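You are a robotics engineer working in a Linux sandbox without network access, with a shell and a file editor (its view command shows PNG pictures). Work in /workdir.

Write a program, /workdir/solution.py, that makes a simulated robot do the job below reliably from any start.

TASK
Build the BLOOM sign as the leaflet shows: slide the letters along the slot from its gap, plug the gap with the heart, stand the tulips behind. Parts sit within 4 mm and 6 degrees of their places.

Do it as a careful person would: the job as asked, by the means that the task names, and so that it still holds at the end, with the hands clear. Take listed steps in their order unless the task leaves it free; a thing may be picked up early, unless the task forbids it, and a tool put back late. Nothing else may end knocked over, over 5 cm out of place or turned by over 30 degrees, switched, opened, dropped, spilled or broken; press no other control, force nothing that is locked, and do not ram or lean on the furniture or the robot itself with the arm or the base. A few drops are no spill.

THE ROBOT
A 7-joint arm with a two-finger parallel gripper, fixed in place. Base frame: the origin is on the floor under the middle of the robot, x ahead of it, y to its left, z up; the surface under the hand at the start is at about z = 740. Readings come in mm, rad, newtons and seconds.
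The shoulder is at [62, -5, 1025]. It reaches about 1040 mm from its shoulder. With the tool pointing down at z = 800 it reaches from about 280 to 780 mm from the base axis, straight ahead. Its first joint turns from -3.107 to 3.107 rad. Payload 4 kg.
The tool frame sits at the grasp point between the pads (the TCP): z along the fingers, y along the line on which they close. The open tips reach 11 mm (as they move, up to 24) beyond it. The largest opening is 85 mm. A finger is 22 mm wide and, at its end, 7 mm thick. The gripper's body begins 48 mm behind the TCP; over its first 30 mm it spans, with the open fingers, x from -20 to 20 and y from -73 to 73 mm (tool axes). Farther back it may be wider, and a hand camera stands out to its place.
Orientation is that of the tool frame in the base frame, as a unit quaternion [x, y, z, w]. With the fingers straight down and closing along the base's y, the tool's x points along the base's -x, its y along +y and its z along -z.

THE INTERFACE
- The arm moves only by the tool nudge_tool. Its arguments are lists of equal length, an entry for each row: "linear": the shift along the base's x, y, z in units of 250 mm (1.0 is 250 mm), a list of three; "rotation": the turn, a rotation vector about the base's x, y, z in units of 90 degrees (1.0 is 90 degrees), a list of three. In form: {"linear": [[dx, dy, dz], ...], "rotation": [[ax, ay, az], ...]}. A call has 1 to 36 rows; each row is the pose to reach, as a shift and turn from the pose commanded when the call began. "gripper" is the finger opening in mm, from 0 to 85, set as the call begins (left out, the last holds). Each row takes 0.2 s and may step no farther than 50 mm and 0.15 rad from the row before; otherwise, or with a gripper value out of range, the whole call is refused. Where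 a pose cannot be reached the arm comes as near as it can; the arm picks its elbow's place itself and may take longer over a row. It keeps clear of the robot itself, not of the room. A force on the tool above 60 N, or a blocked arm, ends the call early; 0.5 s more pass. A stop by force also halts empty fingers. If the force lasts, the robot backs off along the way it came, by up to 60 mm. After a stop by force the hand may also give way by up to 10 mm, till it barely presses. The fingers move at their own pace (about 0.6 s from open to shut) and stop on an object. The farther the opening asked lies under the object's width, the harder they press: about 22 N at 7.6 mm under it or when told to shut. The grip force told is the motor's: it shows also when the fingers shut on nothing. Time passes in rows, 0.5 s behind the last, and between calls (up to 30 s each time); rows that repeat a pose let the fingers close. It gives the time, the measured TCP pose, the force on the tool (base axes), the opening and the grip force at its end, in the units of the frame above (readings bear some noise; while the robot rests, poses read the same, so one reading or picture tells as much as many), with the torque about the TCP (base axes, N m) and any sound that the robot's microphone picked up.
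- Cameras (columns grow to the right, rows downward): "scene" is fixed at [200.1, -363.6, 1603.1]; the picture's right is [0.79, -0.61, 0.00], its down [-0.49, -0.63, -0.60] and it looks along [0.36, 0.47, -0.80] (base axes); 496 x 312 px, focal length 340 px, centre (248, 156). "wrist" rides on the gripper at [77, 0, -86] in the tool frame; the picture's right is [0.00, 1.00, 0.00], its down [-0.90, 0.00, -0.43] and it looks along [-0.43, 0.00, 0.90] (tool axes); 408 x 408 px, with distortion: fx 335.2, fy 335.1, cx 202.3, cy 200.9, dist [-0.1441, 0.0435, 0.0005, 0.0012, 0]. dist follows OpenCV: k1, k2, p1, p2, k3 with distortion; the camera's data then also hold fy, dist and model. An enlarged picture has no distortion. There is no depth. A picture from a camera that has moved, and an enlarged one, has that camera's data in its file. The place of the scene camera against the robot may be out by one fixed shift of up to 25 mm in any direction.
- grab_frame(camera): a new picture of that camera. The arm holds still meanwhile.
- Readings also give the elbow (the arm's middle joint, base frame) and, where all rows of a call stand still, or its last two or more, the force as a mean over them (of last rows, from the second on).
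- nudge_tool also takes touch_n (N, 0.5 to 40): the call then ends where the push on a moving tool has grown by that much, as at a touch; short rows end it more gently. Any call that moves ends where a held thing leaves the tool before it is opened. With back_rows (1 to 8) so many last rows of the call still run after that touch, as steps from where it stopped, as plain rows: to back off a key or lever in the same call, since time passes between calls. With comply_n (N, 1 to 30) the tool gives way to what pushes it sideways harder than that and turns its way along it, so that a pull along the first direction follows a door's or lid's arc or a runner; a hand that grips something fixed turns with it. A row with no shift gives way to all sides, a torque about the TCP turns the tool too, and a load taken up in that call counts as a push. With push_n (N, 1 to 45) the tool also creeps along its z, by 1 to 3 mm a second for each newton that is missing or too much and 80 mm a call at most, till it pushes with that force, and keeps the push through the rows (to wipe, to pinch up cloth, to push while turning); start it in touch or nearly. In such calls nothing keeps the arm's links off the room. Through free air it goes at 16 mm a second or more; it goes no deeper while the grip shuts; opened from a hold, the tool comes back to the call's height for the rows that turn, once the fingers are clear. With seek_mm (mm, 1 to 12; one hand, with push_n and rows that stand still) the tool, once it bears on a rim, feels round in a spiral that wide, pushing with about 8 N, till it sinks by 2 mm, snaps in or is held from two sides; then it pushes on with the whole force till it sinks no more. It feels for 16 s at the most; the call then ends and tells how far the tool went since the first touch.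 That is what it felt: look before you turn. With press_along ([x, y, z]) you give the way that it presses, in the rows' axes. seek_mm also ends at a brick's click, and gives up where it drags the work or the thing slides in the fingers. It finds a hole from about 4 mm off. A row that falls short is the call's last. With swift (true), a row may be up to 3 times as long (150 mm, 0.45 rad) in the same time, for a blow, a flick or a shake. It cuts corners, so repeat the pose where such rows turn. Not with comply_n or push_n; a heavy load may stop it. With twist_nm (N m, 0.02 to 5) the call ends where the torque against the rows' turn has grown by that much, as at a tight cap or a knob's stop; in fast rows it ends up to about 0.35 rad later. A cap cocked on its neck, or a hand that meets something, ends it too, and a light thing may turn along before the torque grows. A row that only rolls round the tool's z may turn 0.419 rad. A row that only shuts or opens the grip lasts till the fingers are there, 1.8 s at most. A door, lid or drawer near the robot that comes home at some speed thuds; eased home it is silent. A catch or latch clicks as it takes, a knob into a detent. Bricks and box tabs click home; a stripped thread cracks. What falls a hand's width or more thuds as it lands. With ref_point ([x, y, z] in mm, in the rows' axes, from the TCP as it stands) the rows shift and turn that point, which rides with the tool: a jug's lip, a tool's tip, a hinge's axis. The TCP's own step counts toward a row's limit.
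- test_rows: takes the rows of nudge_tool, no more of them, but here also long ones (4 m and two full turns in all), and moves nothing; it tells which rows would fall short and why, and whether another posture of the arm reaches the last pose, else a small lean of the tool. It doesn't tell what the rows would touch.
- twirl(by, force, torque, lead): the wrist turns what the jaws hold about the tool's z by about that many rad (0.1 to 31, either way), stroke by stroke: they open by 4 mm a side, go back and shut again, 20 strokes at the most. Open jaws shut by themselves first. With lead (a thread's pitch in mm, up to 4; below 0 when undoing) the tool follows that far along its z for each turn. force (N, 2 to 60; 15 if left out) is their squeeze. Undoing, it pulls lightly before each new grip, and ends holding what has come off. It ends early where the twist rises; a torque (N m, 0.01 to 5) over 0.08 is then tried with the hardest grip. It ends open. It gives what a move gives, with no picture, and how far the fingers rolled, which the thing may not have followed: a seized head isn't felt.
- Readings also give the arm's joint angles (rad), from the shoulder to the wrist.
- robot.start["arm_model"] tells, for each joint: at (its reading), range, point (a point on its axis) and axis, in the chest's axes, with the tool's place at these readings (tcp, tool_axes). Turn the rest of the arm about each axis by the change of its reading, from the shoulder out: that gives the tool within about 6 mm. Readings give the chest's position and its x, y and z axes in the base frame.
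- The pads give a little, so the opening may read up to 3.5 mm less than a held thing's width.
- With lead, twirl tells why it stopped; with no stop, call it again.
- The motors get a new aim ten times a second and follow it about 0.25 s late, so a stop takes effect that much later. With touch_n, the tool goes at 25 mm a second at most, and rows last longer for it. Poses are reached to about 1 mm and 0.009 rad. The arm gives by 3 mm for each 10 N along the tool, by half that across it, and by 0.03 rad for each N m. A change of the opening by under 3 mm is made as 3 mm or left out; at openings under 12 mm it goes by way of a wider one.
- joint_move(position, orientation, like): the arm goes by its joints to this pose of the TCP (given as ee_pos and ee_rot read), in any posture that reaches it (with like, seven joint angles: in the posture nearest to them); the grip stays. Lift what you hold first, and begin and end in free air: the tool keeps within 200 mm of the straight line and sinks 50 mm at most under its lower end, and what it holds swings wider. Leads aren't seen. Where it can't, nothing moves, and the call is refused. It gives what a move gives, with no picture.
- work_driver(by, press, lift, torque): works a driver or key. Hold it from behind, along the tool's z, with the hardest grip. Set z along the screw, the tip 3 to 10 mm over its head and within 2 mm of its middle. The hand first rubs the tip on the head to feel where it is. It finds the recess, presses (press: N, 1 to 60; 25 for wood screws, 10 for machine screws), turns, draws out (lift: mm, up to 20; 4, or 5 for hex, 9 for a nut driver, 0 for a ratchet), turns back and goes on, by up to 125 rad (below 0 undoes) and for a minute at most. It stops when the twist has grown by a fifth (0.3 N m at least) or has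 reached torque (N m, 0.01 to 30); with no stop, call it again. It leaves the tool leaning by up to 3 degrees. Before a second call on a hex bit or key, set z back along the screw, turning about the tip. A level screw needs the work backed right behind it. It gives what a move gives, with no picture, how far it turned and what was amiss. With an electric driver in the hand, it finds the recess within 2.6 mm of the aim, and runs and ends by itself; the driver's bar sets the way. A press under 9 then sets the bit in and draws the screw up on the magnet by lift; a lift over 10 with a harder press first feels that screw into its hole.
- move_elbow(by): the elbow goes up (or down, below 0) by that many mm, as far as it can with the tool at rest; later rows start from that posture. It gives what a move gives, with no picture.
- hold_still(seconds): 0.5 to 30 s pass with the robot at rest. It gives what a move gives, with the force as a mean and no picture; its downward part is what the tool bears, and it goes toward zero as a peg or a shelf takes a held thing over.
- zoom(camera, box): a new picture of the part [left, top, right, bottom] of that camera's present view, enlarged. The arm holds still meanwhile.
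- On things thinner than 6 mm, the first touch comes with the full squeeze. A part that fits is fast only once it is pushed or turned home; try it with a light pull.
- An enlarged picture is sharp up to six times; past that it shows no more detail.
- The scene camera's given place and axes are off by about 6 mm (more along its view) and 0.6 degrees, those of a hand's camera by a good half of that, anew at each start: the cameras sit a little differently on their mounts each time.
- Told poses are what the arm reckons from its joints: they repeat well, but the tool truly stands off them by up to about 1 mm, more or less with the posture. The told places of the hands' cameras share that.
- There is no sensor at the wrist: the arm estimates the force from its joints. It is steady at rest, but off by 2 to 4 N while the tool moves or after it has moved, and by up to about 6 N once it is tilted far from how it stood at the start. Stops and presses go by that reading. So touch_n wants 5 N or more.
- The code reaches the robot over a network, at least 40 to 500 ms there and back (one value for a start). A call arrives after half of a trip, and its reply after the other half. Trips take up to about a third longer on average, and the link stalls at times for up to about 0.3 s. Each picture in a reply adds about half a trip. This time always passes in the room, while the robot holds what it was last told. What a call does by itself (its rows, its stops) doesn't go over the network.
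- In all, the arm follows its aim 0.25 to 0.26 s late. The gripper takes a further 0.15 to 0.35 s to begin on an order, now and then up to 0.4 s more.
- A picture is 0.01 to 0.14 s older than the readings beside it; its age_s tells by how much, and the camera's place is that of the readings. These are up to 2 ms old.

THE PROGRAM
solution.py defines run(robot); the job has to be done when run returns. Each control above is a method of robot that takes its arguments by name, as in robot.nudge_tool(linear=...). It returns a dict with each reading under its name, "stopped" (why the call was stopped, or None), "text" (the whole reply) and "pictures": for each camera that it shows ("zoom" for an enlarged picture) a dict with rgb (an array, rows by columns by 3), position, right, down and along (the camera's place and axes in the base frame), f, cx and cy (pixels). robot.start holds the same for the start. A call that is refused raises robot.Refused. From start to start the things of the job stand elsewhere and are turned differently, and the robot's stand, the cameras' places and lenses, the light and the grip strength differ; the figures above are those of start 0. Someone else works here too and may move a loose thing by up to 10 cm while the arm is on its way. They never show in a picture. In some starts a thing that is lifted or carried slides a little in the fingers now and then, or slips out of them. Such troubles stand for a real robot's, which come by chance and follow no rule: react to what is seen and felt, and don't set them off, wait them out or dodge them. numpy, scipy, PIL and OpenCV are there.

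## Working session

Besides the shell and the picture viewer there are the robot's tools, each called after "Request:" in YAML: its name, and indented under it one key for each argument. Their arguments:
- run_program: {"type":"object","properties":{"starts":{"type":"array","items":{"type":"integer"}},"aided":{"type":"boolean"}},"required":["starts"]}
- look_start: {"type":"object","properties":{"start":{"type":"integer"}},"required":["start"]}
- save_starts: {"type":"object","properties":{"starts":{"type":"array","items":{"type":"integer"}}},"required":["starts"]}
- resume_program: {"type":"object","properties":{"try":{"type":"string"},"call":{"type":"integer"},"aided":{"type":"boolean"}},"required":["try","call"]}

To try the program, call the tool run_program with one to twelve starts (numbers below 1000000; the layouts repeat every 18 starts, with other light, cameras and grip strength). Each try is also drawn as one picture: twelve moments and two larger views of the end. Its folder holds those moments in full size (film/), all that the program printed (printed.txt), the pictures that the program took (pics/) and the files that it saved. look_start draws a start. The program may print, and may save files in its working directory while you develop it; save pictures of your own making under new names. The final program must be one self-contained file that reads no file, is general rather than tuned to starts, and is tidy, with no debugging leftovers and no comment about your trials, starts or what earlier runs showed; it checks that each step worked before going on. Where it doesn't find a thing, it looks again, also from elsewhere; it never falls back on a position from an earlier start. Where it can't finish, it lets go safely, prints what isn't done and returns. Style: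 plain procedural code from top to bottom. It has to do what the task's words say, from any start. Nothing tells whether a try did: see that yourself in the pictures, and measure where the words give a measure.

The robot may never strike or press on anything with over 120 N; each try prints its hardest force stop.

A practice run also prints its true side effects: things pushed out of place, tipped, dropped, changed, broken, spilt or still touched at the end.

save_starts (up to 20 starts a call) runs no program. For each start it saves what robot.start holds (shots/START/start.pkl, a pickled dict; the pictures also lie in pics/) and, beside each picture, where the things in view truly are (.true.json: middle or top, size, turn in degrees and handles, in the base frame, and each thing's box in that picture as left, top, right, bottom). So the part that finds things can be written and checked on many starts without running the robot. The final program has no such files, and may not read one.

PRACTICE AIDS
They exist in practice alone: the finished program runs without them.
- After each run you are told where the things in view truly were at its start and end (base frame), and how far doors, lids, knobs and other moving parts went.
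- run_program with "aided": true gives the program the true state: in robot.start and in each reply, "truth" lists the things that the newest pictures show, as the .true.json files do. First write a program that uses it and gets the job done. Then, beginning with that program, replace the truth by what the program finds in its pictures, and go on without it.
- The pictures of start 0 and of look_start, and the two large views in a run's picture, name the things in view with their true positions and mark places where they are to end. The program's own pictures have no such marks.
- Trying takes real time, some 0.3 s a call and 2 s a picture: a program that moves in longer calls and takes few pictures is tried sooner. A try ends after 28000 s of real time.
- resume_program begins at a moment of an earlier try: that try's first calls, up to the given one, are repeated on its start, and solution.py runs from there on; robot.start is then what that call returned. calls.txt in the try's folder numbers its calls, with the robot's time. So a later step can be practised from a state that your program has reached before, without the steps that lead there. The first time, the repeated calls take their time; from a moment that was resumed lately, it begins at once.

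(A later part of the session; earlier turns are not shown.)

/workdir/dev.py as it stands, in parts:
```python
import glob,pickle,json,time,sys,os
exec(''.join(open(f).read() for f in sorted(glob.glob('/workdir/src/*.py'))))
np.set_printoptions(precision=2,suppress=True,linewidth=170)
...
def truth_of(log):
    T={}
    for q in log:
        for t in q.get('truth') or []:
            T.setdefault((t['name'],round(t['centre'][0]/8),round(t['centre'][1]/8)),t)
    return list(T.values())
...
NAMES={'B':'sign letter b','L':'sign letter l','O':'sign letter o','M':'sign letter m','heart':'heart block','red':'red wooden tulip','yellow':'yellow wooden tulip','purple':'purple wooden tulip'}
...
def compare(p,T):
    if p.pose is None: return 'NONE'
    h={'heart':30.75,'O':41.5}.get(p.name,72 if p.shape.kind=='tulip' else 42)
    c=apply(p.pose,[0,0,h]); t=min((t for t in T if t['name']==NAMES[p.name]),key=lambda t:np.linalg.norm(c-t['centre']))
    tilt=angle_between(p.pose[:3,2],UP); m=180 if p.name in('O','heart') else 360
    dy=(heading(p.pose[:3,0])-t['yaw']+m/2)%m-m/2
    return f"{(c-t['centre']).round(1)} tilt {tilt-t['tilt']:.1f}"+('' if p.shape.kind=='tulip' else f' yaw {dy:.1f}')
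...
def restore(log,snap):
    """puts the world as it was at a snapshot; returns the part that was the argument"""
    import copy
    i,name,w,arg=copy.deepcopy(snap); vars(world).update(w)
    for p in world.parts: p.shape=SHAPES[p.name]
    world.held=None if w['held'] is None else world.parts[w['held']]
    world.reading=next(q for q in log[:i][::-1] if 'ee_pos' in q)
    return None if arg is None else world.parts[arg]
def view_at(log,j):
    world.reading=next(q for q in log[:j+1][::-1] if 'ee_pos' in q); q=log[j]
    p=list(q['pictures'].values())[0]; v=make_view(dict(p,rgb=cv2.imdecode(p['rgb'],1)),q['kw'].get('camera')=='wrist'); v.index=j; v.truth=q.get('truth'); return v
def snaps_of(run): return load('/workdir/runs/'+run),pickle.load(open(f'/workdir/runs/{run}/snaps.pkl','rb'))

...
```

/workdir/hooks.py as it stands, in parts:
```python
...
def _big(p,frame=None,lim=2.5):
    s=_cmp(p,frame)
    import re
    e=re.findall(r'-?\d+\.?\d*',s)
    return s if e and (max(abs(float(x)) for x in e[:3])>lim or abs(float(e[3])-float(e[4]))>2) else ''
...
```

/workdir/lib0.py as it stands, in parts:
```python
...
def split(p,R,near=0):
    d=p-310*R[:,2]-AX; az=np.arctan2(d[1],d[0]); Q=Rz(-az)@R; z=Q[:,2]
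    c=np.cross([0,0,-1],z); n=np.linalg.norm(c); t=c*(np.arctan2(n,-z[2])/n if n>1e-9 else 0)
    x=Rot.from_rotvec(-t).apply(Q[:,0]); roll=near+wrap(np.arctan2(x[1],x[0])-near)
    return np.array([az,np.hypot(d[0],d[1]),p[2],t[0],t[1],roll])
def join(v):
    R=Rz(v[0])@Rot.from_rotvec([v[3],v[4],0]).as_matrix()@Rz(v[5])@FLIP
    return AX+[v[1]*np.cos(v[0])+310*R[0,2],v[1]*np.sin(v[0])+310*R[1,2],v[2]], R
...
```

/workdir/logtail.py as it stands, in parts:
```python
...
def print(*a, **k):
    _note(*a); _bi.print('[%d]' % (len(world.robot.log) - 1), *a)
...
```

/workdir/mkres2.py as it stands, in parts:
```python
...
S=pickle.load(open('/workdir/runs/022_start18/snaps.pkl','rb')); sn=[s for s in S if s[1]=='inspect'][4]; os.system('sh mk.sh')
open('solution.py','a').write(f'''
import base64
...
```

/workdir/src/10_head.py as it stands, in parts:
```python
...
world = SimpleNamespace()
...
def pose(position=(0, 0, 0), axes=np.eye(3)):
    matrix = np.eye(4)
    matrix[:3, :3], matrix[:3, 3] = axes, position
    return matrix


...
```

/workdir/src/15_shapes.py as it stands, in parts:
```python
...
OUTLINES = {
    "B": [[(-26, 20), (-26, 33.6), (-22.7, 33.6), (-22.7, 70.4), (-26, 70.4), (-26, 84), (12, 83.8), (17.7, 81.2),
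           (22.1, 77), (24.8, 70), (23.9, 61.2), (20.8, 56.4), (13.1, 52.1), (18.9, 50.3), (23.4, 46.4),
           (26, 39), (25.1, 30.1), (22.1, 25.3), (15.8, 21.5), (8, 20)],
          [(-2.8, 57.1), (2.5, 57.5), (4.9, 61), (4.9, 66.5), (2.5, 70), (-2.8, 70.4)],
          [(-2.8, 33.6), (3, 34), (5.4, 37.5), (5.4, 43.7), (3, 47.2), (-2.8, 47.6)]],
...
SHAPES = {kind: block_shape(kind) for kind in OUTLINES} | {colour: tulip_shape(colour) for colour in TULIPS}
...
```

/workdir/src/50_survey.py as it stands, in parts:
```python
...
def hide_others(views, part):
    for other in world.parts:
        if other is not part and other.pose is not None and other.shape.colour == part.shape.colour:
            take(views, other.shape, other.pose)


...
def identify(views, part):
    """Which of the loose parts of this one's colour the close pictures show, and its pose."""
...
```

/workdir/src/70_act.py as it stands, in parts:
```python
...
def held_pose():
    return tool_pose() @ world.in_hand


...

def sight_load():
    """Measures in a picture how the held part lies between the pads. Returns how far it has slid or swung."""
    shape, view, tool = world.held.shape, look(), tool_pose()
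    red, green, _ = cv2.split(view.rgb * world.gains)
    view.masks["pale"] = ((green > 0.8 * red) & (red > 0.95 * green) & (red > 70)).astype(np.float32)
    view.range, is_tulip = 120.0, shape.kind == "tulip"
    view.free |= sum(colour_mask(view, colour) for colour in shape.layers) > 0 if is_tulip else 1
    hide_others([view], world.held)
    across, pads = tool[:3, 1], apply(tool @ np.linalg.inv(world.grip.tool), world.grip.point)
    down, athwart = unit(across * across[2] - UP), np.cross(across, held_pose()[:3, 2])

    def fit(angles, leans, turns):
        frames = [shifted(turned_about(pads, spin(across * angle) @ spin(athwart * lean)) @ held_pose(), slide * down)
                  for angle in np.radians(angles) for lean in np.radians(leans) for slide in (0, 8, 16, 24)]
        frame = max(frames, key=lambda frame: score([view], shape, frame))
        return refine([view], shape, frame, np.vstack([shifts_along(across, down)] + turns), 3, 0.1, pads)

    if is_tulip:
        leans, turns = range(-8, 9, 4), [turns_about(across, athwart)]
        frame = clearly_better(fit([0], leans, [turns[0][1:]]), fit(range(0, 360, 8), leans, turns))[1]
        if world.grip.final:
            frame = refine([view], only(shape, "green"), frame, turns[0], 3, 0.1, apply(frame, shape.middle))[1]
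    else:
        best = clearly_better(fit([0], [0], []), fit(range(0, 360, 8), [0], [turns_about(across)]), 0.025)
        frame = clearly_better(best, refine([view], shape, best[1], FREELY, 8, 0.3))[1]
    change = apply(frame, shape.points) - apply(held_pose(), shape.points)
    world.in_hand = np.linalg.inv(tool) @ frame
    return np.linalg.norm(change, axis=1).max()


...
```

View /workdir/v/a.png

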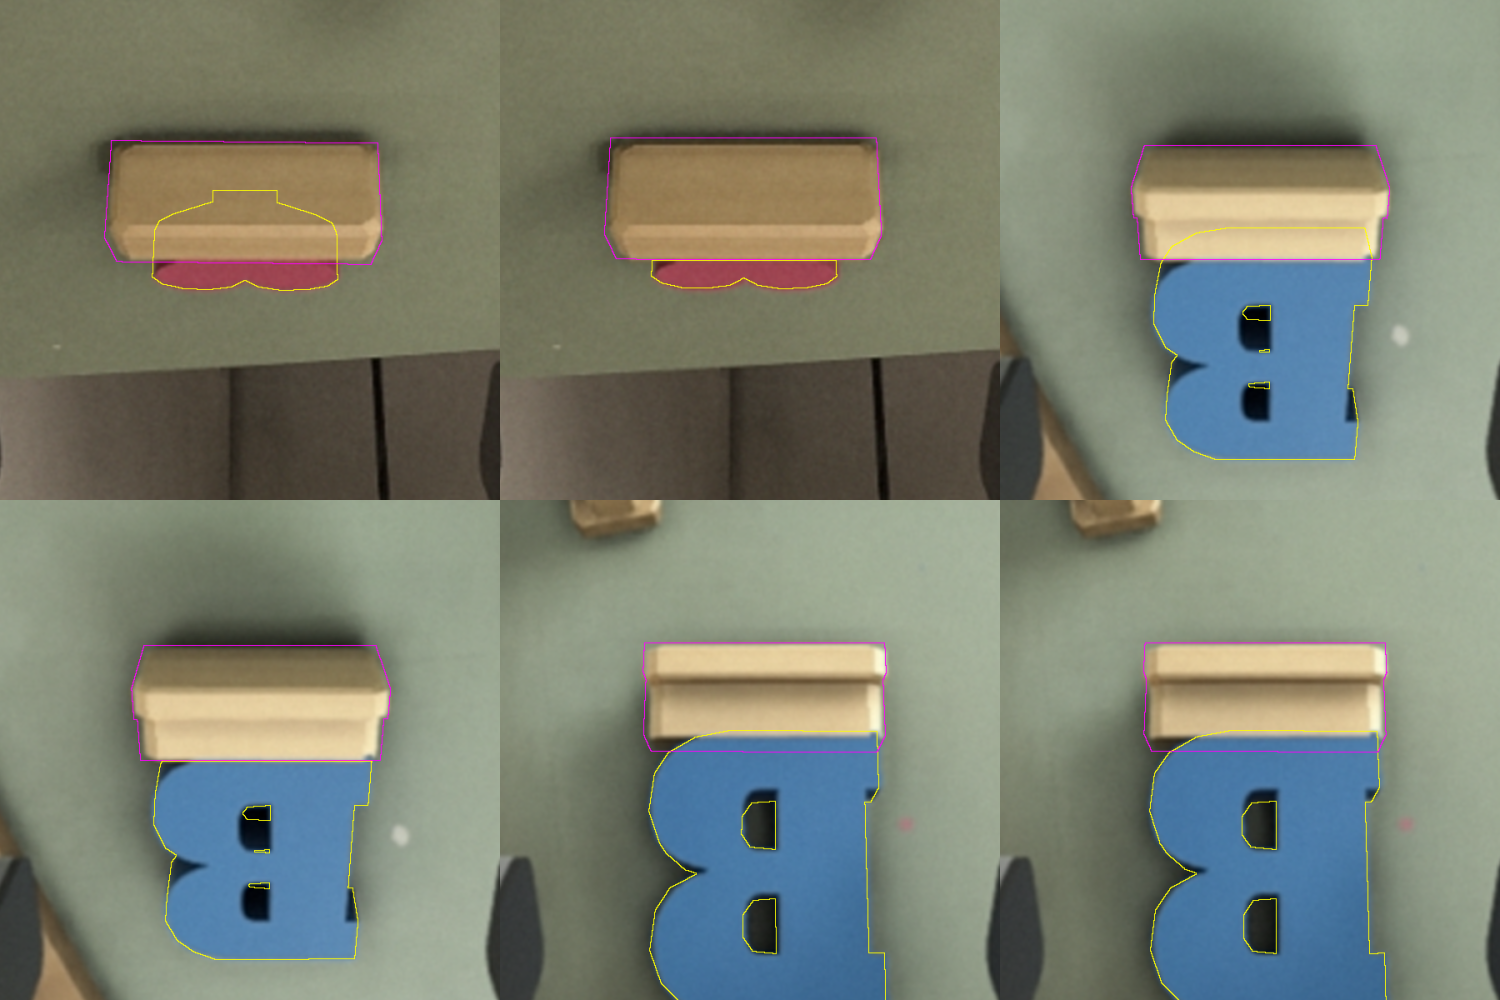

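```bash
cd /workdir; ls -la --time-style=full-iso runs | tail -32 | awk '{print $7,$9}'; nproc; ls runs/*/snaps.pkl | wc -l
```

```text
06:34:10.099211449 024_start18
06:58:42.435145328 025_start29
07:00:30.039140495 025_start54
07:04:52.499128709 025_start55
07:00:51.043139552 025_start57
06:58:06.879146925 025_start59
06:57:51.031147636 025_start60
06:59:18.275143718 025_start61
07:04:48.423128892 025_start63
07:10:21.123113950 025_start65
07:00:16.151141119 025_start68
07:03:06.283133479 025_start69
07:02:08.779136061 025_start70
07:33:05.103052696 026_start100
07:37:52.175039804 026_start101
07:38:35.219037871 026_start102
07:44:46.935021177 026_start103
07:38:11.211038949 026_start104
07:43:17.275025204 026_start105
07:42:43.247294043 026_start106
07:31:58.063055706 026_start107
07:45:52.003018255 026_start108
07:41:33.935029845 026_start109
07:38:56.315036923 026_start110
07:49:44.479007815 026_start111
08:11:54.694948076 027_start112
08:12:00.818947801 027_start113
08:14:05.798942189 027_start114
08:11:25.282949397 027_start115
08:26:16.006909396 027_start116
08:14:14.866941781 027_start117
09:08:40.770795113 028_start116
2
49
```

```bash
cd /workdir; cat > t54.py <<'E'
exec(open("dev.py").read())
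import re
FEET={k:SHAPES[k].layers[SHAPES[k].colour].foot for k in OUTLINES}
def feet(on):
    for k in OUTLINES: SHAPES[k].layers[SHAPES[k].colour].foot=FEET[k] if on else None
def mag(s):
    e=[float(x) for x in re.findall(r'-?\d+\.?\d*',s)]; return np.linalg.norm(e[:3]),abs(e[3])
runs=sorted(f.split('/')[1] for f in glob.glob('runs/02[2-5]*/snaps.pkl'))[int(sys.argv[1])::2]
n=0
for run in runs:
    log,S=snaps_of(run)
    for sn in S:
        i,name=sn[:2]
        try:
            if name=='sight_load':
                restore(log,sn)
                if world.held.shape.kind=='tulip': continue
                T=[t for t in log[i].get('truth') or [] if t['name']==NAMES[world.held.name]]
                if not T or (world.grip.final and min(t['tilt'] for t in T)<4 and (n:=n+1)%5): continue
                out=[]
                for on in (0,1):
                    feet(on); restore(log,sn); look=lambda: view_at(log,i); sight_load()
                    out.append(compare(SimpleNamespace(name=world.held.name,shape=world.held.shape,pose=held_pose()),T))
            elif name=='inspect':
                part=restore(log,sn)
                if part.shape.kind=='tulip' or (part.pose[2,2]>0.999 and (n:=n+1)%12): continue
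                js=[j for j in range(i,min(i+8,len(log))) if log[j]['call']=='zoom'][:2]
                T=[t for j in js for t in log[j].get('truth') or []] or truth_of(log[i-4:i+8]); out=[]
                for on in (0,1):
                    feet(on); part=restore(log,sn); V=[view_at(log,j) for j in js]; hide_others(V,part); w,fr=identify(V,part)
                    out.append(compare(SimpleNamespace(name=w.name,shape=w.shape,pose=fr),T))
            else: continue
            a,b=mag(out[0]),mag(out[1])
            print(run,i,name,'%.1f %.1f -> %.1f %.1f'%(a+b),*(['DIFF']+out if abs(a[0]-b[0])>0.7 or abs(a[1]-b[1])>1.5 else []),flush=True)
        except Exception as e: print(run,i,name,'EXC',repr(e)[:80],flush=True)
E
(OMP_NUM_THREADS=1 timeout 540 python t54.py 0 > /tmp/r0.txt 2>&1 &  OMP_NUM_THREADS=1 timeout 540 python t54.py 1 > /tmp/r1.txt 2>&1; wait); cat /tmp/r[01].txt | wc -l; grep -hE "DIFF|EXC|Error" /tmp/r[01].txt | cut -c1-170; cat /tmp/r[01].txt | awk '$6=="->"{n[$3]++;a[$3]+=$4;b[$3]+=$7}END{for(k in n)print k,n[k],a[k]/n[k],b[k]/n[k]}'
```

```text
68
inspect 26 1.42692 1.44615
sight_load 42 1.50952 1.49762
```

```bash
cd /workdir; cat > mkclean.py <<'E'
import glob,re
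s=''.join(open(f).read() for f in sorted(glob.glob('src/*.py')))
open('solution.py','w').write(re.sub(r'\n{4,}','\n\n\n',s).rstrip('\n')+'\n')
E
python mkclean.py; python -m py_compile solution.py; diff keep/v25_clean.py solution.py; awk 'length>120' solution.py | wc -l; cp solution.py keep/v26_clean.py
```

```text
162c162
<     return SimpleNamespace(points=np.vstack(clouds), faces=[],
---
>     return SimpleNamespace(points=np.vstack(clouds), faces=[], foot=None,
166,167c166,167
< def cut_out(rings):
<     """A layer of one colour cut from a board: its two faces and the strips of its edge."""
---
> def cut_out(rings, foot):
>     """A layer of one colour cut from a board: its two faces, the strips of its edge and the layer it stands on."""
172c172
<                            faces=[face, [ring + count for ring in face]],
---
>                            faces=[face, [ring + count for ring in face]], foot=foot,
197c197,198
<     layers = {colour: cut_out(OUTLINES[kind]), "pale": solids(*[box_corners(box(np.eye(4), *b)) for b in foot])}
---
>     wood = solids(*[box_corners(box(np.eye(4), *piece)) for piece in foot])
>     layers = {colour: cut_out(OUTLINES[kind], wood), "pale": wood}
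597a599,606
> def paint(canvas, layer, pixels, value):
>     pixels = (pixels * 16).astype(np.int32)
>     for solid in layer.solids:
>         cv2.fillConvexPoly(canvas, cv2.convexHull(pixels[solid]), value, shift=4)
>     for face in layer.faces:
>         cv2.fillPoly(canvas, [pixels[ring] for ring in face], value, shift=4)
> 
> 
599c608
<     """The window of the picture that a layer covers and its mask there, or None."""
---
>     """The window of the picture that a layer covers and its mask there, less what its foot hides, or None."""
606,610c615,617
<     pixels = ((pixels - low) * 16).astype(np.int32)
<     for solid in layer.solids:
<         cv2.fillConvexPoly(canvas, cv2.convexHull(pixels[solid]), 1, shift=4)
<     for face in layer.faces:
<         cv2.fillPoly(canvas, [pixels[ring] for ring in face], 1, shift=4)
---
>     paint(canvas, layer, pixels - low, 1)
>     if layer.foot and (view.eye - frame[:3, 3]) @ frame[:3, 2] < layer.points[:, 2].min():
>         paint(canvas, layer.foot, project(view, apply(frame, layer.foot.points))[0] - low, 0)
1312a1320
>     world.failed_grips.append(tool)
1323d1330
<     world.failed_grips.append(tool)
1594a1602,1607
> def difficulty(option):
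>     """Letters that are in the slot already come before all others, the farthest along first."""
>     part, home = option
>     return in_plinth(part.pose)[0, 3] - PLINTH_SIZE[0] if in_slot(part) else plan(part, home).cost
> 
> 
1600,1602c1613
<     if len(options) > 1:
<         options.sort(key=lambda option: -100 if in_slot(option[0]) else plan(*option).cost)
<     work_on(*options[0])
---
>     work_on(*(min(options, key=difficulty) if len(options) > 1 else options[0]))
0
```

Request:
run_program:
  starts: [116,118,119,120,121,122,123,124,125,126,127,128]

```text
start 116: the program ran to its end; ended at 702 s after 300 calls; force stops 0; side effects: none; picture: runs/029_start116/film.png
truly, at the start (base frame, mm): sign letter b middle [633.0, -350.0, 782.0], turned -31.0 degrees; sign letter l middle [507.0, -218.0, 782.0], turned -67.0 degrees; sign letter o middle [508.0, 367.0, 781.0], turned -39.0 degrees; sign letter o middle [481.0, 256.0, 781.0], turned 76.0 degrees; sign letter m middle [661.0, -272.0, 782.0], turned -63.0 degrees; heart block middle [608.0, 429.0, 771.0], turned -22.0 degrees; red wooden tulip middle [723.0, -130.0, 751.0], turned -124.0 degrees; yellow wooden tulip middle [694.0, 88.0, 818.0], turned -84.0 degrees; purple wooden tulip middle [701.0, 19.0, 818.0], turned -84.0 degrees
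truly, at the end (base frame, mm): sign letter b middle [572.0, 185.0, 794.0], turned -90.0 degrees; sign letter l middle [573.0, 129.0, 794.0], turned -90.0 degrees; sign letter o middle [572.0, 73.0, 793.0], turned 90.0 degrees; sign letter o middle [572.0, 17.0, 793.0], turned -90.0 degrees; sign letter m middle [572.0, -38.0, 794.0], turned -90.0 degrees; heart block middle [571.0, -100.0, 783.0], turned 90.0 degrees; red wooden tulip middle [615.0, 155.0, 820.0], turned 168.0 degrees; yellow wooden tulip middle [616.0, 43.0, 820.0], turned 35.0 degrees; purple wooden tulip middle [614.0, -71.0, 820.0], turned 64.0 degrees; slotted sign plinth middle [590.0, 41.0, 755.0], turned -90.0 degrees; drying block middle [699.0, 20.0, 755.0], turned -84.0 degrees
The sign is built.

start 118: the program ran to its end; ended at 703 s after 302 calls; force stops 0; side effects: none; picture: runs/029_start118/film.png
truly, at the start (base frame, mm): sign letter b middle [592.0, -489.0, 782.0], turned 17.0 degrees; sign letter l middle [461.0, -224.0, 782.0], turned 103.0 degrees; sign letter o middle [696.0, 213.0, 781.0], turned -15.0 degrees; sign letter o middle [558.0, 171.0, 781.0], turned 163.0 degrees; sign letter m middle [702.0, -328.0, 782.0], turned -124.0 degrees; heart block middle [379.0, 110.0, 771.0], turned 78.0 degrees; red wooden tulip middle [698.0, -172.0, 818.0], turned -92.0 degrees; yellow wooden tulip middle [703.0, -32.0, 818.0], turned -92.0 degrees; purple wooden tulip middle [701.0, -102.0, 818.0], turned -92.0 degrees; slotted sign plinth middle [590.0, -60.0, 755.0], turned -90.0 degrees; drying block middle [699.0, -101.0, 755.0], turned -92.0 degrees
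truly, at the end (base frame, mm): sign letter b middle [572.0, 85.0, 794.0], turned -90.0 degrees; sign letter l middle [573.0, 29.0, 794.0], turned -90.0 degrees; sign letter o middle [572.0, -27.0, 793.0], turned 90.0 degrees; sign letter o middle [572.0, -82.0, 793.0], turned -90.0 degrees; sign letter m middle [572.0, -138.0, 794.0], turned -90.0 degrees; heart block middle [572.0, -199.0, 783.0], turned -90.0 degrees; red wooden tulip middle [613.0, 54.0, 820.0], turned 75.0 degrees; yellow wooden tulip middle [614.0, -59.0, 820.0], turned 63.0 degrees; purple wooden tulip middle [615.0, -171.0, 820.0], turned 60.0 degrees; slotted sign plinth middle [590.0, -59.0, 755.0], turned -90.0 degrees; drying block middle [698.0, -101.0, 755.0], turned -92.0 degrees
The sign is built.

start 119: the program ran to its end; ended at 623 s after 291 calls; force stops 0; side effects: none; picture: runs/029_start119/film.png
truly, at the start (base frame, mm): sign letter b middle [51.0, -653.0, 782.0], turned -161.0 degrees; sign letter l middle [129.0, -617.0, 782.0], turned -162.0 degrees; sign letter o middle [697.0, -150.0, 781.0], turned -98.0 degrees; sign letter o middle [590.0, -131.0, 781.0], turned -123.0 degrees; sign letter m middle [176.0, -688.0, 782.0], turned -169.0 degrees; heart block middle [285.0, -429.0, 771.0], turned -108.0 degrees; red wooden tulip middle [411.0, -596.0, 818.0], turned -135.0 degrees; yellow wooden tulip middle [537.0, -463.0, 751.0], turned 43.0 degrees; purple wooden tulip middle [460.0, -547.0, 818.0], turned -135.0 degrees; slotted sign plinth middle [375.0, -460.0, 755.0], turned -135.0 degrees; drying block middle [460.0, -544.0, 755.0], turned -135.0 degrees
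truly, at the end (base frame, mm): sign letter b middle [465.0, -345.0, 794.0], turned -135.0 degrees; sign letter l middle [425.0, -384.0, 794.0], turned -135.0 degrees; sign letter o middle [346.0, -463.0, 793.0], turned 45.0 degrees; sign letter o middle [386.0, -423.0, 793.0], turned 45.0 degrees; sign letter m middle [306.0, -502.0, 794.0], turned -135.0 degrees; heart block middle [263.0, -545.0, 783.0], turned 45.0 degrees; red wooden tulip middle [472.0, -394.0, 820.0], turned 19.0 degrees; yellow wooden tulip middle [391.0, -477.0, 820.0], turned 148.0 degrees; purple wooden tulip middle [312.0, -557.0, 820.0], turned 176.0 degrees; slotted sign plinth middle [375.0, -459.0, 755.0], turned -135.0 degrees; drying block middle [460.0, -544.0, 755.0], turned -135.0 degrees
The sign is built.

start 120: the program ran to its end; ended at 1143 s after 406 calls; force stops 0; side effects: none; picture: runs/029_start120/film.png
truly, at the start (base frame, mm): sign letter b middle [512.0, -610.0, 782.0], turned 10.0 degrees; sign letter l middle [555.0, -407.0, 782.0], turned -89.0 degrees; sign letter o middle [631.0, 253.0, 781.0], turned -170.0 degrees; sign letter o middle [489.0, 176.0, 781.0], turned 66.0 degrees; sign letter m middle [666.0, -367.0, 782.0], turned -19.0 degrees; heart block middle [625.0, 160.0, 771.0], turned -26.0 degrees; red wooden tulip middle [753.0, -267.0, 751.0], turned -139.0 degrees; yellow wooden tulip middle [722.0, -36.0, 818.0], turned -79.0 degrees; purple wooden tulip middle [735.0, -105.0, 818.0], turned -79.0 degrees; slotted sign plinth middle [590.0, -110.0, 755.0], turned -90.0 degrees
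truly, at the end (base frame, mm): sign letter b middle [571.0, 35.0, 794.0], turned -90.0 degrees; sign letter l middle [571.0, -21.0, 794.0], turned -90.0 degrees; sign letter o middle [571.0, -77.0, 793.0], turned 90.0 degrees; sign letter o middle [571.0, -132.0, 793.0], turned -90.0 degrees; sign letter m middle [571.0, -188.0, 794.0], turned -90.0 degrees; heart block middle [571.0, -249.0, 783.0], turned -90.0 degrees; red wooden tulip middle [613.0, 4.0, 820.0], turned -178.0 degrees; yellow wooden tulip middle [611.0, -107.0, 820.0], turned 59.0 degrees; purple wooden tulip middle [611.0, -222.0, 820.0], turned 163.0 degrees; slotted sign plinth middle [589.0, -109.0, 755.0], turned -90.0 degrees; drying block middle [733.0, -104.0, 755.0], turned -79.0 degrees
Setback: the B has swung too far in the fingers
Setback: the B has left the fingers
Setback: the purple tulip does not go into its hole
The sign is built.

start 121: the program ran to its end; ended at 618 s after 291 calls; force stops 0; side effects: none; picture: runs/029_start121/film.png
truly, at the start (base frame, mm): sign letter b middle [642.0, -310.0, 782.0], turned 84.0 degrees; sign letter l middle [506.0, -270.0, 782.0], turned -68.0 degrees; sign letter o middle [604.0, 365.0, 781.0], turned -80.0 degrees; sign letter o middle [466.0, 225.0, 781.0], turned -122.0 degrees; sign letter m middle [662.0, -215.0, 782.0], turned 125.0 degrees; heart block middle [679.0, 405.0, 771.0], turned 111.0 degrees; red wooden tulip middle [694.0, -102.0, 751.0], turned 25.0 degrees; yellow wooden tulip middle [681.0, 135.0, 818.0], turned -83.0 degrees; purple wooden tulip middle [689.0, 65.0, 818.0], turned -83.0 degrees; slotted sign plinth middle [590.0, 40.0, 755.0], turned -90.0 degrees; drying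 block middle [687.0, 66.0, 755.0], turned -83.0 degrees
truly, at the end (base frame, mm): sign letter b middle [571.0, 185.0, 794.0], turned -90.0 degrees; sign letter l middle [572.0, 129.0, 794.0], turned -90.0 degrees; sign letter o middle [572.0, 73.0, 793.0], turned 90.0 degrees; sign letter o middle [572.0, 18.0, 793.0], turned 90.0 degrees; sign letter m middle [572.0, -38.0, 794.0], turned -90.0 degrees; heart block middle [571.0, -99.0, 783.0], turned -90.0 degrees; red wooden tulip middle [614.0, 153.0, 820.0], turned -179.0 degrees; yellow wooden tulip middle [614.0, 41.0, 820.0], turned 39.0 degrees; purple wooden tulip middle [614.0, -71.0, 820.0], turned 42.0 degrees; slotted sign plinth middle [590.0, 41.0, 755.0], turned -90.0 degrees; drying block middle [687.0, 66.0, 755.0], turned -83.0 degrees
The sign is built.

start 122: the program ran to its end; ended at 659 s after 289 calls; force stops 0; side effects: none; picture: runs/029_start122/film.png
truly, at the start (base frame, mm): sign letter b middle [680.0, -468.0, 782.0], turned 84.0 degrees; sign letter l middle [604.0, -380.0, 782.0], turned 77.0 degrees; sign letter o middle [565.0, 301.0, 781.0], turned 109.0 degrees; sign letter o middle [426.0, 81.0, 781.0], turned -82.0 degrees; sign letter m middle [663.0, -344.0, 782.0], turned -102.0 degrees; heart block middle [655.0, 312.0, 771.0], turned 36.0 degrees; red wooden tulip middle [731.0, -104.0, 751.0], turned -41.0 degrees; yellow wooden tulip middle [765.0, 95.0, 818.0], turned -105.0 degrees; purple wooden tulip middle [747.0, 28.0, 818.0], turned -105.0 degrees
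truly, at the end (base frame, mm): sign letter b middle [571.0, 85.0, 794.0], turned -90.0 degrees; sign letter l middle [571.0, 29.0, 794.0], turned -90.0 degrees; sign letter o middle [572.0, -82.0, 793.0], turned -90.0 degrees; sign letter o middle [572.0, -27.0, 793.0], turned -90.0 degrees; sign letter m middle [572.0, -139.0, 794.0], turned -90.0 degrees; heart block middle [571.0, -199.0, 783.0], turned -90.0 degrees; red wooden tulip middle [613.0, 53.0, 820.0], turned -169.0 degrees; yellow wooden tulip middle [613.0, -59.0, 820.0], turned 35.0 degrees; purple wooden tulip middle [613.0, -171.0, 820.0], turned 40.0 degrees; slotted sign plinth middle [589.0, -59.0, 755.0], turned -90.0 degrees; drying block middle [745.0, 29.0, 755.0], turned -105.0 degrees
The sign is built.

start 123: the program ran to its end; ended at 1029 s after 426 calls; force stops 0; side effects: none; picture: runs/029_start123/film.png
truly, at the start (base frame, mm): sign letter b middle [550.0, -457.0, 782.0], turned -137.0 degrees; sign letter l middle [570.0, -363.0, 782.0], turned -55.0 degrees; sign letter o middle [630.0, 246.0, 781.0], turned -110.0 degrees; sign letter o middle [489.0, 165.0, 781.0], turned 39.0 degrees; sign letter m middle [707.0, -373.0, 782.0], turned 140.0 degrees; heart block middle [725.0, 102.0, 771.0], turned 174.0 degrees; red wooden tulip middle [700.0, -191.0, 751.0], turned 63.0 degrees; yellow wooden tulip middle [672.0, 35.0, 751.0], turned -17.0 degrees; purple wooden tulip middle [712.0, -61.0, 818.0], turned -90.0 degrees
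truly, at the end (base frame, mm): sign letter b middle [572.0, 85.0, 794.0], turned -90.0 degrees; sign letter l middle [572.0, 29.0, 794.0], turned -90.0 degrees; sign letter o middle [572.0, -82.0, 793.0], turned 90.0 degrees; sign letter o middle [572.0, -27.0, 793.0], turned -90.0 degrees; sign letter m middle [571.0, -138.0, 794.0], turned -90.0 degrees; heart block middle [572.0, -199.0, 783.0], turned 90.0 degrees; red wooden tulip middle [614.0, 53.0, 820.0], turned -177.0 degrees; yellow wooden tulip middle [614.0, -59.0, 820.0], turned 129.0 degrees; purple wooden tulip middle [614.0, -174.0, 820.0], turned 47.0 degrees; slotted sign plinth middle [590.0, -59.0, 755.0], turned -90.0 degrees; drying block middle [710.0, -60.0, 755.0], turned -90.0 degrees
Setback: the O has left the fingers
Setback: the M has left the fingers
The sign is built.

start 124: the program ran to its end; ended at 717 s after 296 calls; force stops 0; side effects: none; picture: runs/029_start124/film.png
truly, at the start (base frame, mm): sign letter b middle [466.0, -266.0, 782.0], turned -100.0 degrees; sign letter l middle [473.0, -65.0, 782.0], turned -120.0 degrees; sign letter o middle [495.0, 480.0, 781.0], turned 92.0 degrees; sign letter o middle [550.0, 377.0, 781.0], turned 29.0 degrees; sign letter m middle [783.0, -120.0, 782.0], turned -104.0 degrees; heart block middle [657.0, 416.0, 771.0], turned 75.0 degrees; red wooden tulip middle [703.0, 3.0, 751.0], turned -135.0 degrees; yellow wooden tulip middle [696.0, 258.0, 751.0], turned 124.0 degrees; purple wooden tulip middle [712.0, 139.0, 818.0], turned -90.0 degrees; slotted sign plinth middle [590.0, 140.0, 755.0], turned -90.0 degrees
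truly, at the end (base frame, mm): sign letter b middle [571.0, 285.0, 794.0], turned -90.0 degrees; sign letter l middle [571.0, 229.0, 794.0], turned -90.0 degrees; sign letter o middle [571.0, 173.0, 793.0], turned -90.0 degrees; sign letter o middle [572.0, 118.0, 793.0], turned -90.0 degrees; sign letter m middle [571.0, 62.0, 794.0], turned -90.0 degrees; heart block middle [572.0, 1.0, 783.0], turned 90.0 degrees; red wooden tulip middle [615.0, 255.0, 820.0], turned 179.0 degrees; yellow wooden tulip middle [613.0, 141.0, 820.0], turned -171.0 degrees; purple wooden tulip middle [613.0, 29.0, 820.0], turned 51.0 degrees; slotted sign plinth middle [589.0, 141.0, 755.0], turned -90.0 degrees; drying block middle [710.0, 140.0, 755.0], turned -90.0 degrees
The sign is built.

start 125: the program ran to its end; ended at 633 s after 314 calls; force stops 0; side effects: none; picture: runs/029_start125/film.png
truly, at the start (base frame, mm): sign letter b middle [53.0, -648.0, 782.0], turned -160.0 degrees; sign letter l middle [140.0, -575.0, 782.0], turned -106.0 degrees; sign letter o middle [731.0, -49.0, 781.0], turned 63.0 degrees; sign letter o middle [579.0, -124.0, 781.0], turned -133.0 degrees; sign letter m middle [240.0, -677.0, 782.0], turned -124.0 degrees; heart block middle [679.0, -266.0, 771.0], turned -23.0 degrees; red wooden tulip middle [453.0, -563.0, 818.0], turned -133.0 degrees; yellow wooden tulip middle [549.0, -461.0, 818.0], turned -133.0 degrees; purple wooden tulip middle [501.0, -512.0, 818.0], turned -133.0 degrees; slotted sign plinth middle [410.0, -424.0, 755.0], turned -135.0 degrees; drying block middle [500.0, -510.0, 755.0], turned -133.0 degrees
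truly, at the end (base frame, mm): sign letter b middle [500.0, -309.0, 794.0], turned -135.0 degrees; sign letter l middle [461.0, -349.0, 794.0], turned -135.0 degrees; sign letter o middle [381.0, -427.0, 793.0], turned -135.0 degrees; sign letter o middle [422.0, -388.0, 793.0], turned -135.0 degrees; sign letter m middle [342.0, -467.0, 794.0], turned -135.0 degrees; heart block middle [299.0, -510.0, 783.0], turned -135.0 degrees; red wooden tulip middle [508.0, -359.0, 820.0], turned 16.0 degrees; yellow wooden tulip middle [428.0, -441.0, 820.0], turned 9.0 degrees; purple wooden tulip middle [349.0, -520.0, 820.0], turned 16.0 degrees; slotted sign plinth middle [411.0, -424.0, 755.0], turned -135.0 degrees; drying block middle [500.0, -510.0, 755.0], turned -133.0 degrees
Setback: the O has left the fingers
The sign is built.

start 126: the program ran to its end; ended at 768 s after 293 calls; force stops 0; side effects: none; picture: runs/029_start126/film.png
truly, at the start (base frame, mm): sign letter b middle [619.0, -272.0, 782.0], turned -118.0 degrees; sign letter l middle [533.0, -235.0, 782.0], turned 83.0 degrees; sign letter o middle [549.0, 403.0, 781.0], turned 142.0 degrees; sign letter o middle [436.0, 275.0, 781.0], turned -98.0 degrees; sign letter m middle [688.0, -226.0, 782.0], turned -96.0 degrees; heart block middle [795.0, 19.0, 771.0], turned 23.0 degrees; red wooden tulip middle [708.0, -82.0, 751.0], turned 91.0 degrees; yellow wooden tulip middle [719.0, 168.0, 751.0], turned -90.0 degrees; purple wooden tulip middle [711.0, 52.0, 818.0], turned -90.0 degrees; slotted sign plinth middle [590.0, 40.0, 755.0], turned -90.0 degrees
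truly, at the end (base frame, mm): sign letter b middle [573.0, 185.0, 794.0], turned -90.0 degrees; sign letter l middle [573.0, 129.0, 794.0], turned -90.0 degrees; sign letter o middle [573.0, 18.0, 793.0], turned -90.0 degrees; sign letter o middle [573.0, 73.0, 793.0], turned 90.0 degrees; sign letter m middle [572.0, -38.0, 794.0], turned -90.0 degrees; heart block middle [572.0, -99.0, 783.0], turned -91.0 degrees; red wooden tulip middle [614.0, 153.0, 820.0], turned -173.0 degrees; yellow wooden tulip middle [614.0, 42.0, 820.0], turned 179.0 degrees; purple wooden tulip middle [614.0, -71.0, 820.0], turned 38.0 degrees; slotted sign plinth middle [590.0, 41.0, 755.0], turned -90.0 degrees; drying block middle [709.0, 53.0, 755.0], turned -90.0 degrees
The sign is built.

start 127: the program ran to its end; ended at 815 s after 299 calls; force stops 0; side effects: none; picture: runs/029_start127/film.png
truly, at the start (base frame, mm): sign letter b middle [90.0, -606.0, 782.0], turned -128.0 degrees; sign letter l middle [119.0, -667.0, 782.0], turned -161.0 degrees; sign letter o middle [623.0, -332.0, 781.0], turned -106.0 degrees; sign letter o middle [486.0, -301.0, 781.0], turned 34.0 degrees; sign letter m middle [190.0, -744.0, 782.0], turned -164.0 degrees; heart block middle [554.0, -177.0, 771.0], turned 90.0 degrees; red wooden tulip middle [375.0, -631.0, 818.0], turned -135.0 degrees; yellow wooden tulip middle [557.0, -454.0, 756.0], turned 48.0 degrees; purple wooden tulip middle [514.0, -487.0, 751.0], turned -105.0 degrees
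truly, at the end (base frame, mm): sign letter b middle [430.0, -380.0, 794.0], turned -135.0 degrees; sign letter l middle [390.0, -419.0, 794.0], turned -135.0 degrees; sign letter o middle [311.0, -498.0, 793.0], turned -135.0 degrees; sign letter o middle [350.0, -458.0, 793.0], turned -135.0 degrees; sign letter m middle [271.0, -537.0, 794.0], turned -135.0 degrees; heart block middle [228.0, -581.0, 783.0], turned -135.0 degrees; red wooden tulip middle [437.0, -430.0, 820.0], turned 19.0 degrees; yellow wooden tulip middle [357.0, -511.0, 820.0], turned 143.0 degrees; purple wooden tulip middle [280.0, -592.0, 820.0], turned -18.0 degrees; slotted sign plinth middle [340.0, -494.0, 755.0], turned -135.0 degrees; drying block middle [424.0, -580.0, 755.0], turned -135.0 degrees
The sign is built.

start 128: the program ran to its end; ended at 689 s after 325 calls; force stops 0; side effects: none; picture: runs/029_start128/film.png
truly, at the start (base frame, mm): sign letter b middle [748.0, -298.0, 782.0], turned -50.0 degrees; sign letter l middle [533.0, -237.0, 782.0], turned 26.0 degrees; sign letter o middle [655.0, 344.0, 781.0], turned 118.0 degrees; sign letter o middle [463.0, 360.0, 781.0], turned -101.0 degrees; sign letter m middle [691.0, -205.0, 782.0], turned 105.0 degrees; heart block middle [605.0, 440.0, 771.0], turned -26.0 degrees; red wooden tulip middle [690.0, -94.0, 751.0], turned 48.0 degrees; yellow wooden tulip middle [712.0, 109.0, 818.0], turned -90.0 degrees; purple wooden tulip middle [712.0, 39.0, 818.0], turned -90.0 degrees; slotted sign plinth middle [590.0, 40.0, 755.0], turned -90.0 degrees; drying block middle [710.0, 40.0, 755.0], turned -90.0 degrees
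truly, at the end (base frame, mm): sign letter b middle [573.0, 185.0, 794.0], turned -90.0 degrees; sign letter l middle [572.0, 129.0, 794.0], turned -90.0 degrees; sign letter o middle [572.0, 18.0, 793.0], turned -90.0 degrees; sign letter o middle [573.0, 73.0, 793.0], turned 90.0 degrees; sign letter m middle [573.0, -38.0, 794.0], turned -90.0 degrees; heart block middle [572.0, -99.0, 783.0], turned 90.0 degrees; red wooden tulip middle [614.0, 152.0, 820.0], turned -120.0 degrees; yellow wooden tulip middle [614.0, 41.0, 820.0], turned 31.0 degrees; purple wooden tulip middle [615.0, -69.0, 820.0], turned 50.0 degrees; slotted sign plinth middle [590.0, 41.0, 755.0], turned -90.0 degrees; drying block middle [710.0, 40.0, 755.0], turned -90.0 degrees
The sign is built.
```

Request:
resume_program:
  try: "027_start116"
  call: 186

```text
start 116: the program ran to its end; ended at 2425 s after 483 calls; force stops 0; side effects: none; picture: runs/030_start116/film.png
truly, at the start (base frame, mm): sign letter b middle [633.0, -350.0, 782.0], turned -31.0 degrees; sign letter l middle [507.0, -218.0, 782.0], turned -67.0 degrees; sign letter o middle [508.0, 367.0, 781.0], turned -39.0 degrees; sign letter o middle [481.0, 256.0, 781.0], turned 76.0 degrees; sign letter m middle [661.0, -272.0, 782.0], turned -63.0 degrees; heart block middle [608.0, 429.0, 771.0], turned -22.0 degrees; red wooden tulip middle [723.0, -130.0, 751.0], turned -124.0 degrees; yellow wooden tulip middle [694.0, 88.0, 818.0], turned -84.0 degrees; purple wooden tulip middle [701.0, 19.0, 818.0], turned -84.0 degrees
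truly, at the end (base frame, mm): sign letter b middle [571.0, 185.0, 794.0], turned -90.0 degrees; sign letter l middle [571.0, 129.0, 794.0], turned -90.0 degrees; sign letter o middle [571.0, 73.0, 793.0], turned 90.0 degrees; sign letter o middle [570.0, 18.0, 793.0], turned 90.0 degrees; sign letter m middle [571.0, -38.0, 794.0], turned -90.0 degrees; heart block middle [533.0, -347.0, 771.0], turned 60.0 degrees; red wooden tulip middle [723.0, -130.0, 751.0], turned -124.0 degrees; yellow wooden tulip middle [694.0, 88.0, 818.0], turned -84.0 degrees; purple wooden tulip middle [701.0, 19.0, 818.0], turned -84.0 degrees; slotted sign plinth middle [589.0, 41.0, 755.0], turned -90.0 degrees; drying block middle [699.0, 19.0, 755.0], turned -84.0 degrees; sign leaflet middle [843.0, 392.0, 873.0], turned -102.0 degrees; lettering brush middle [990.0, -80.0, 745.0], turned -84.0 degrees
Setback: the work does not get on
Not done: B, L, O, O, M, heart, red, yellow, purple
```

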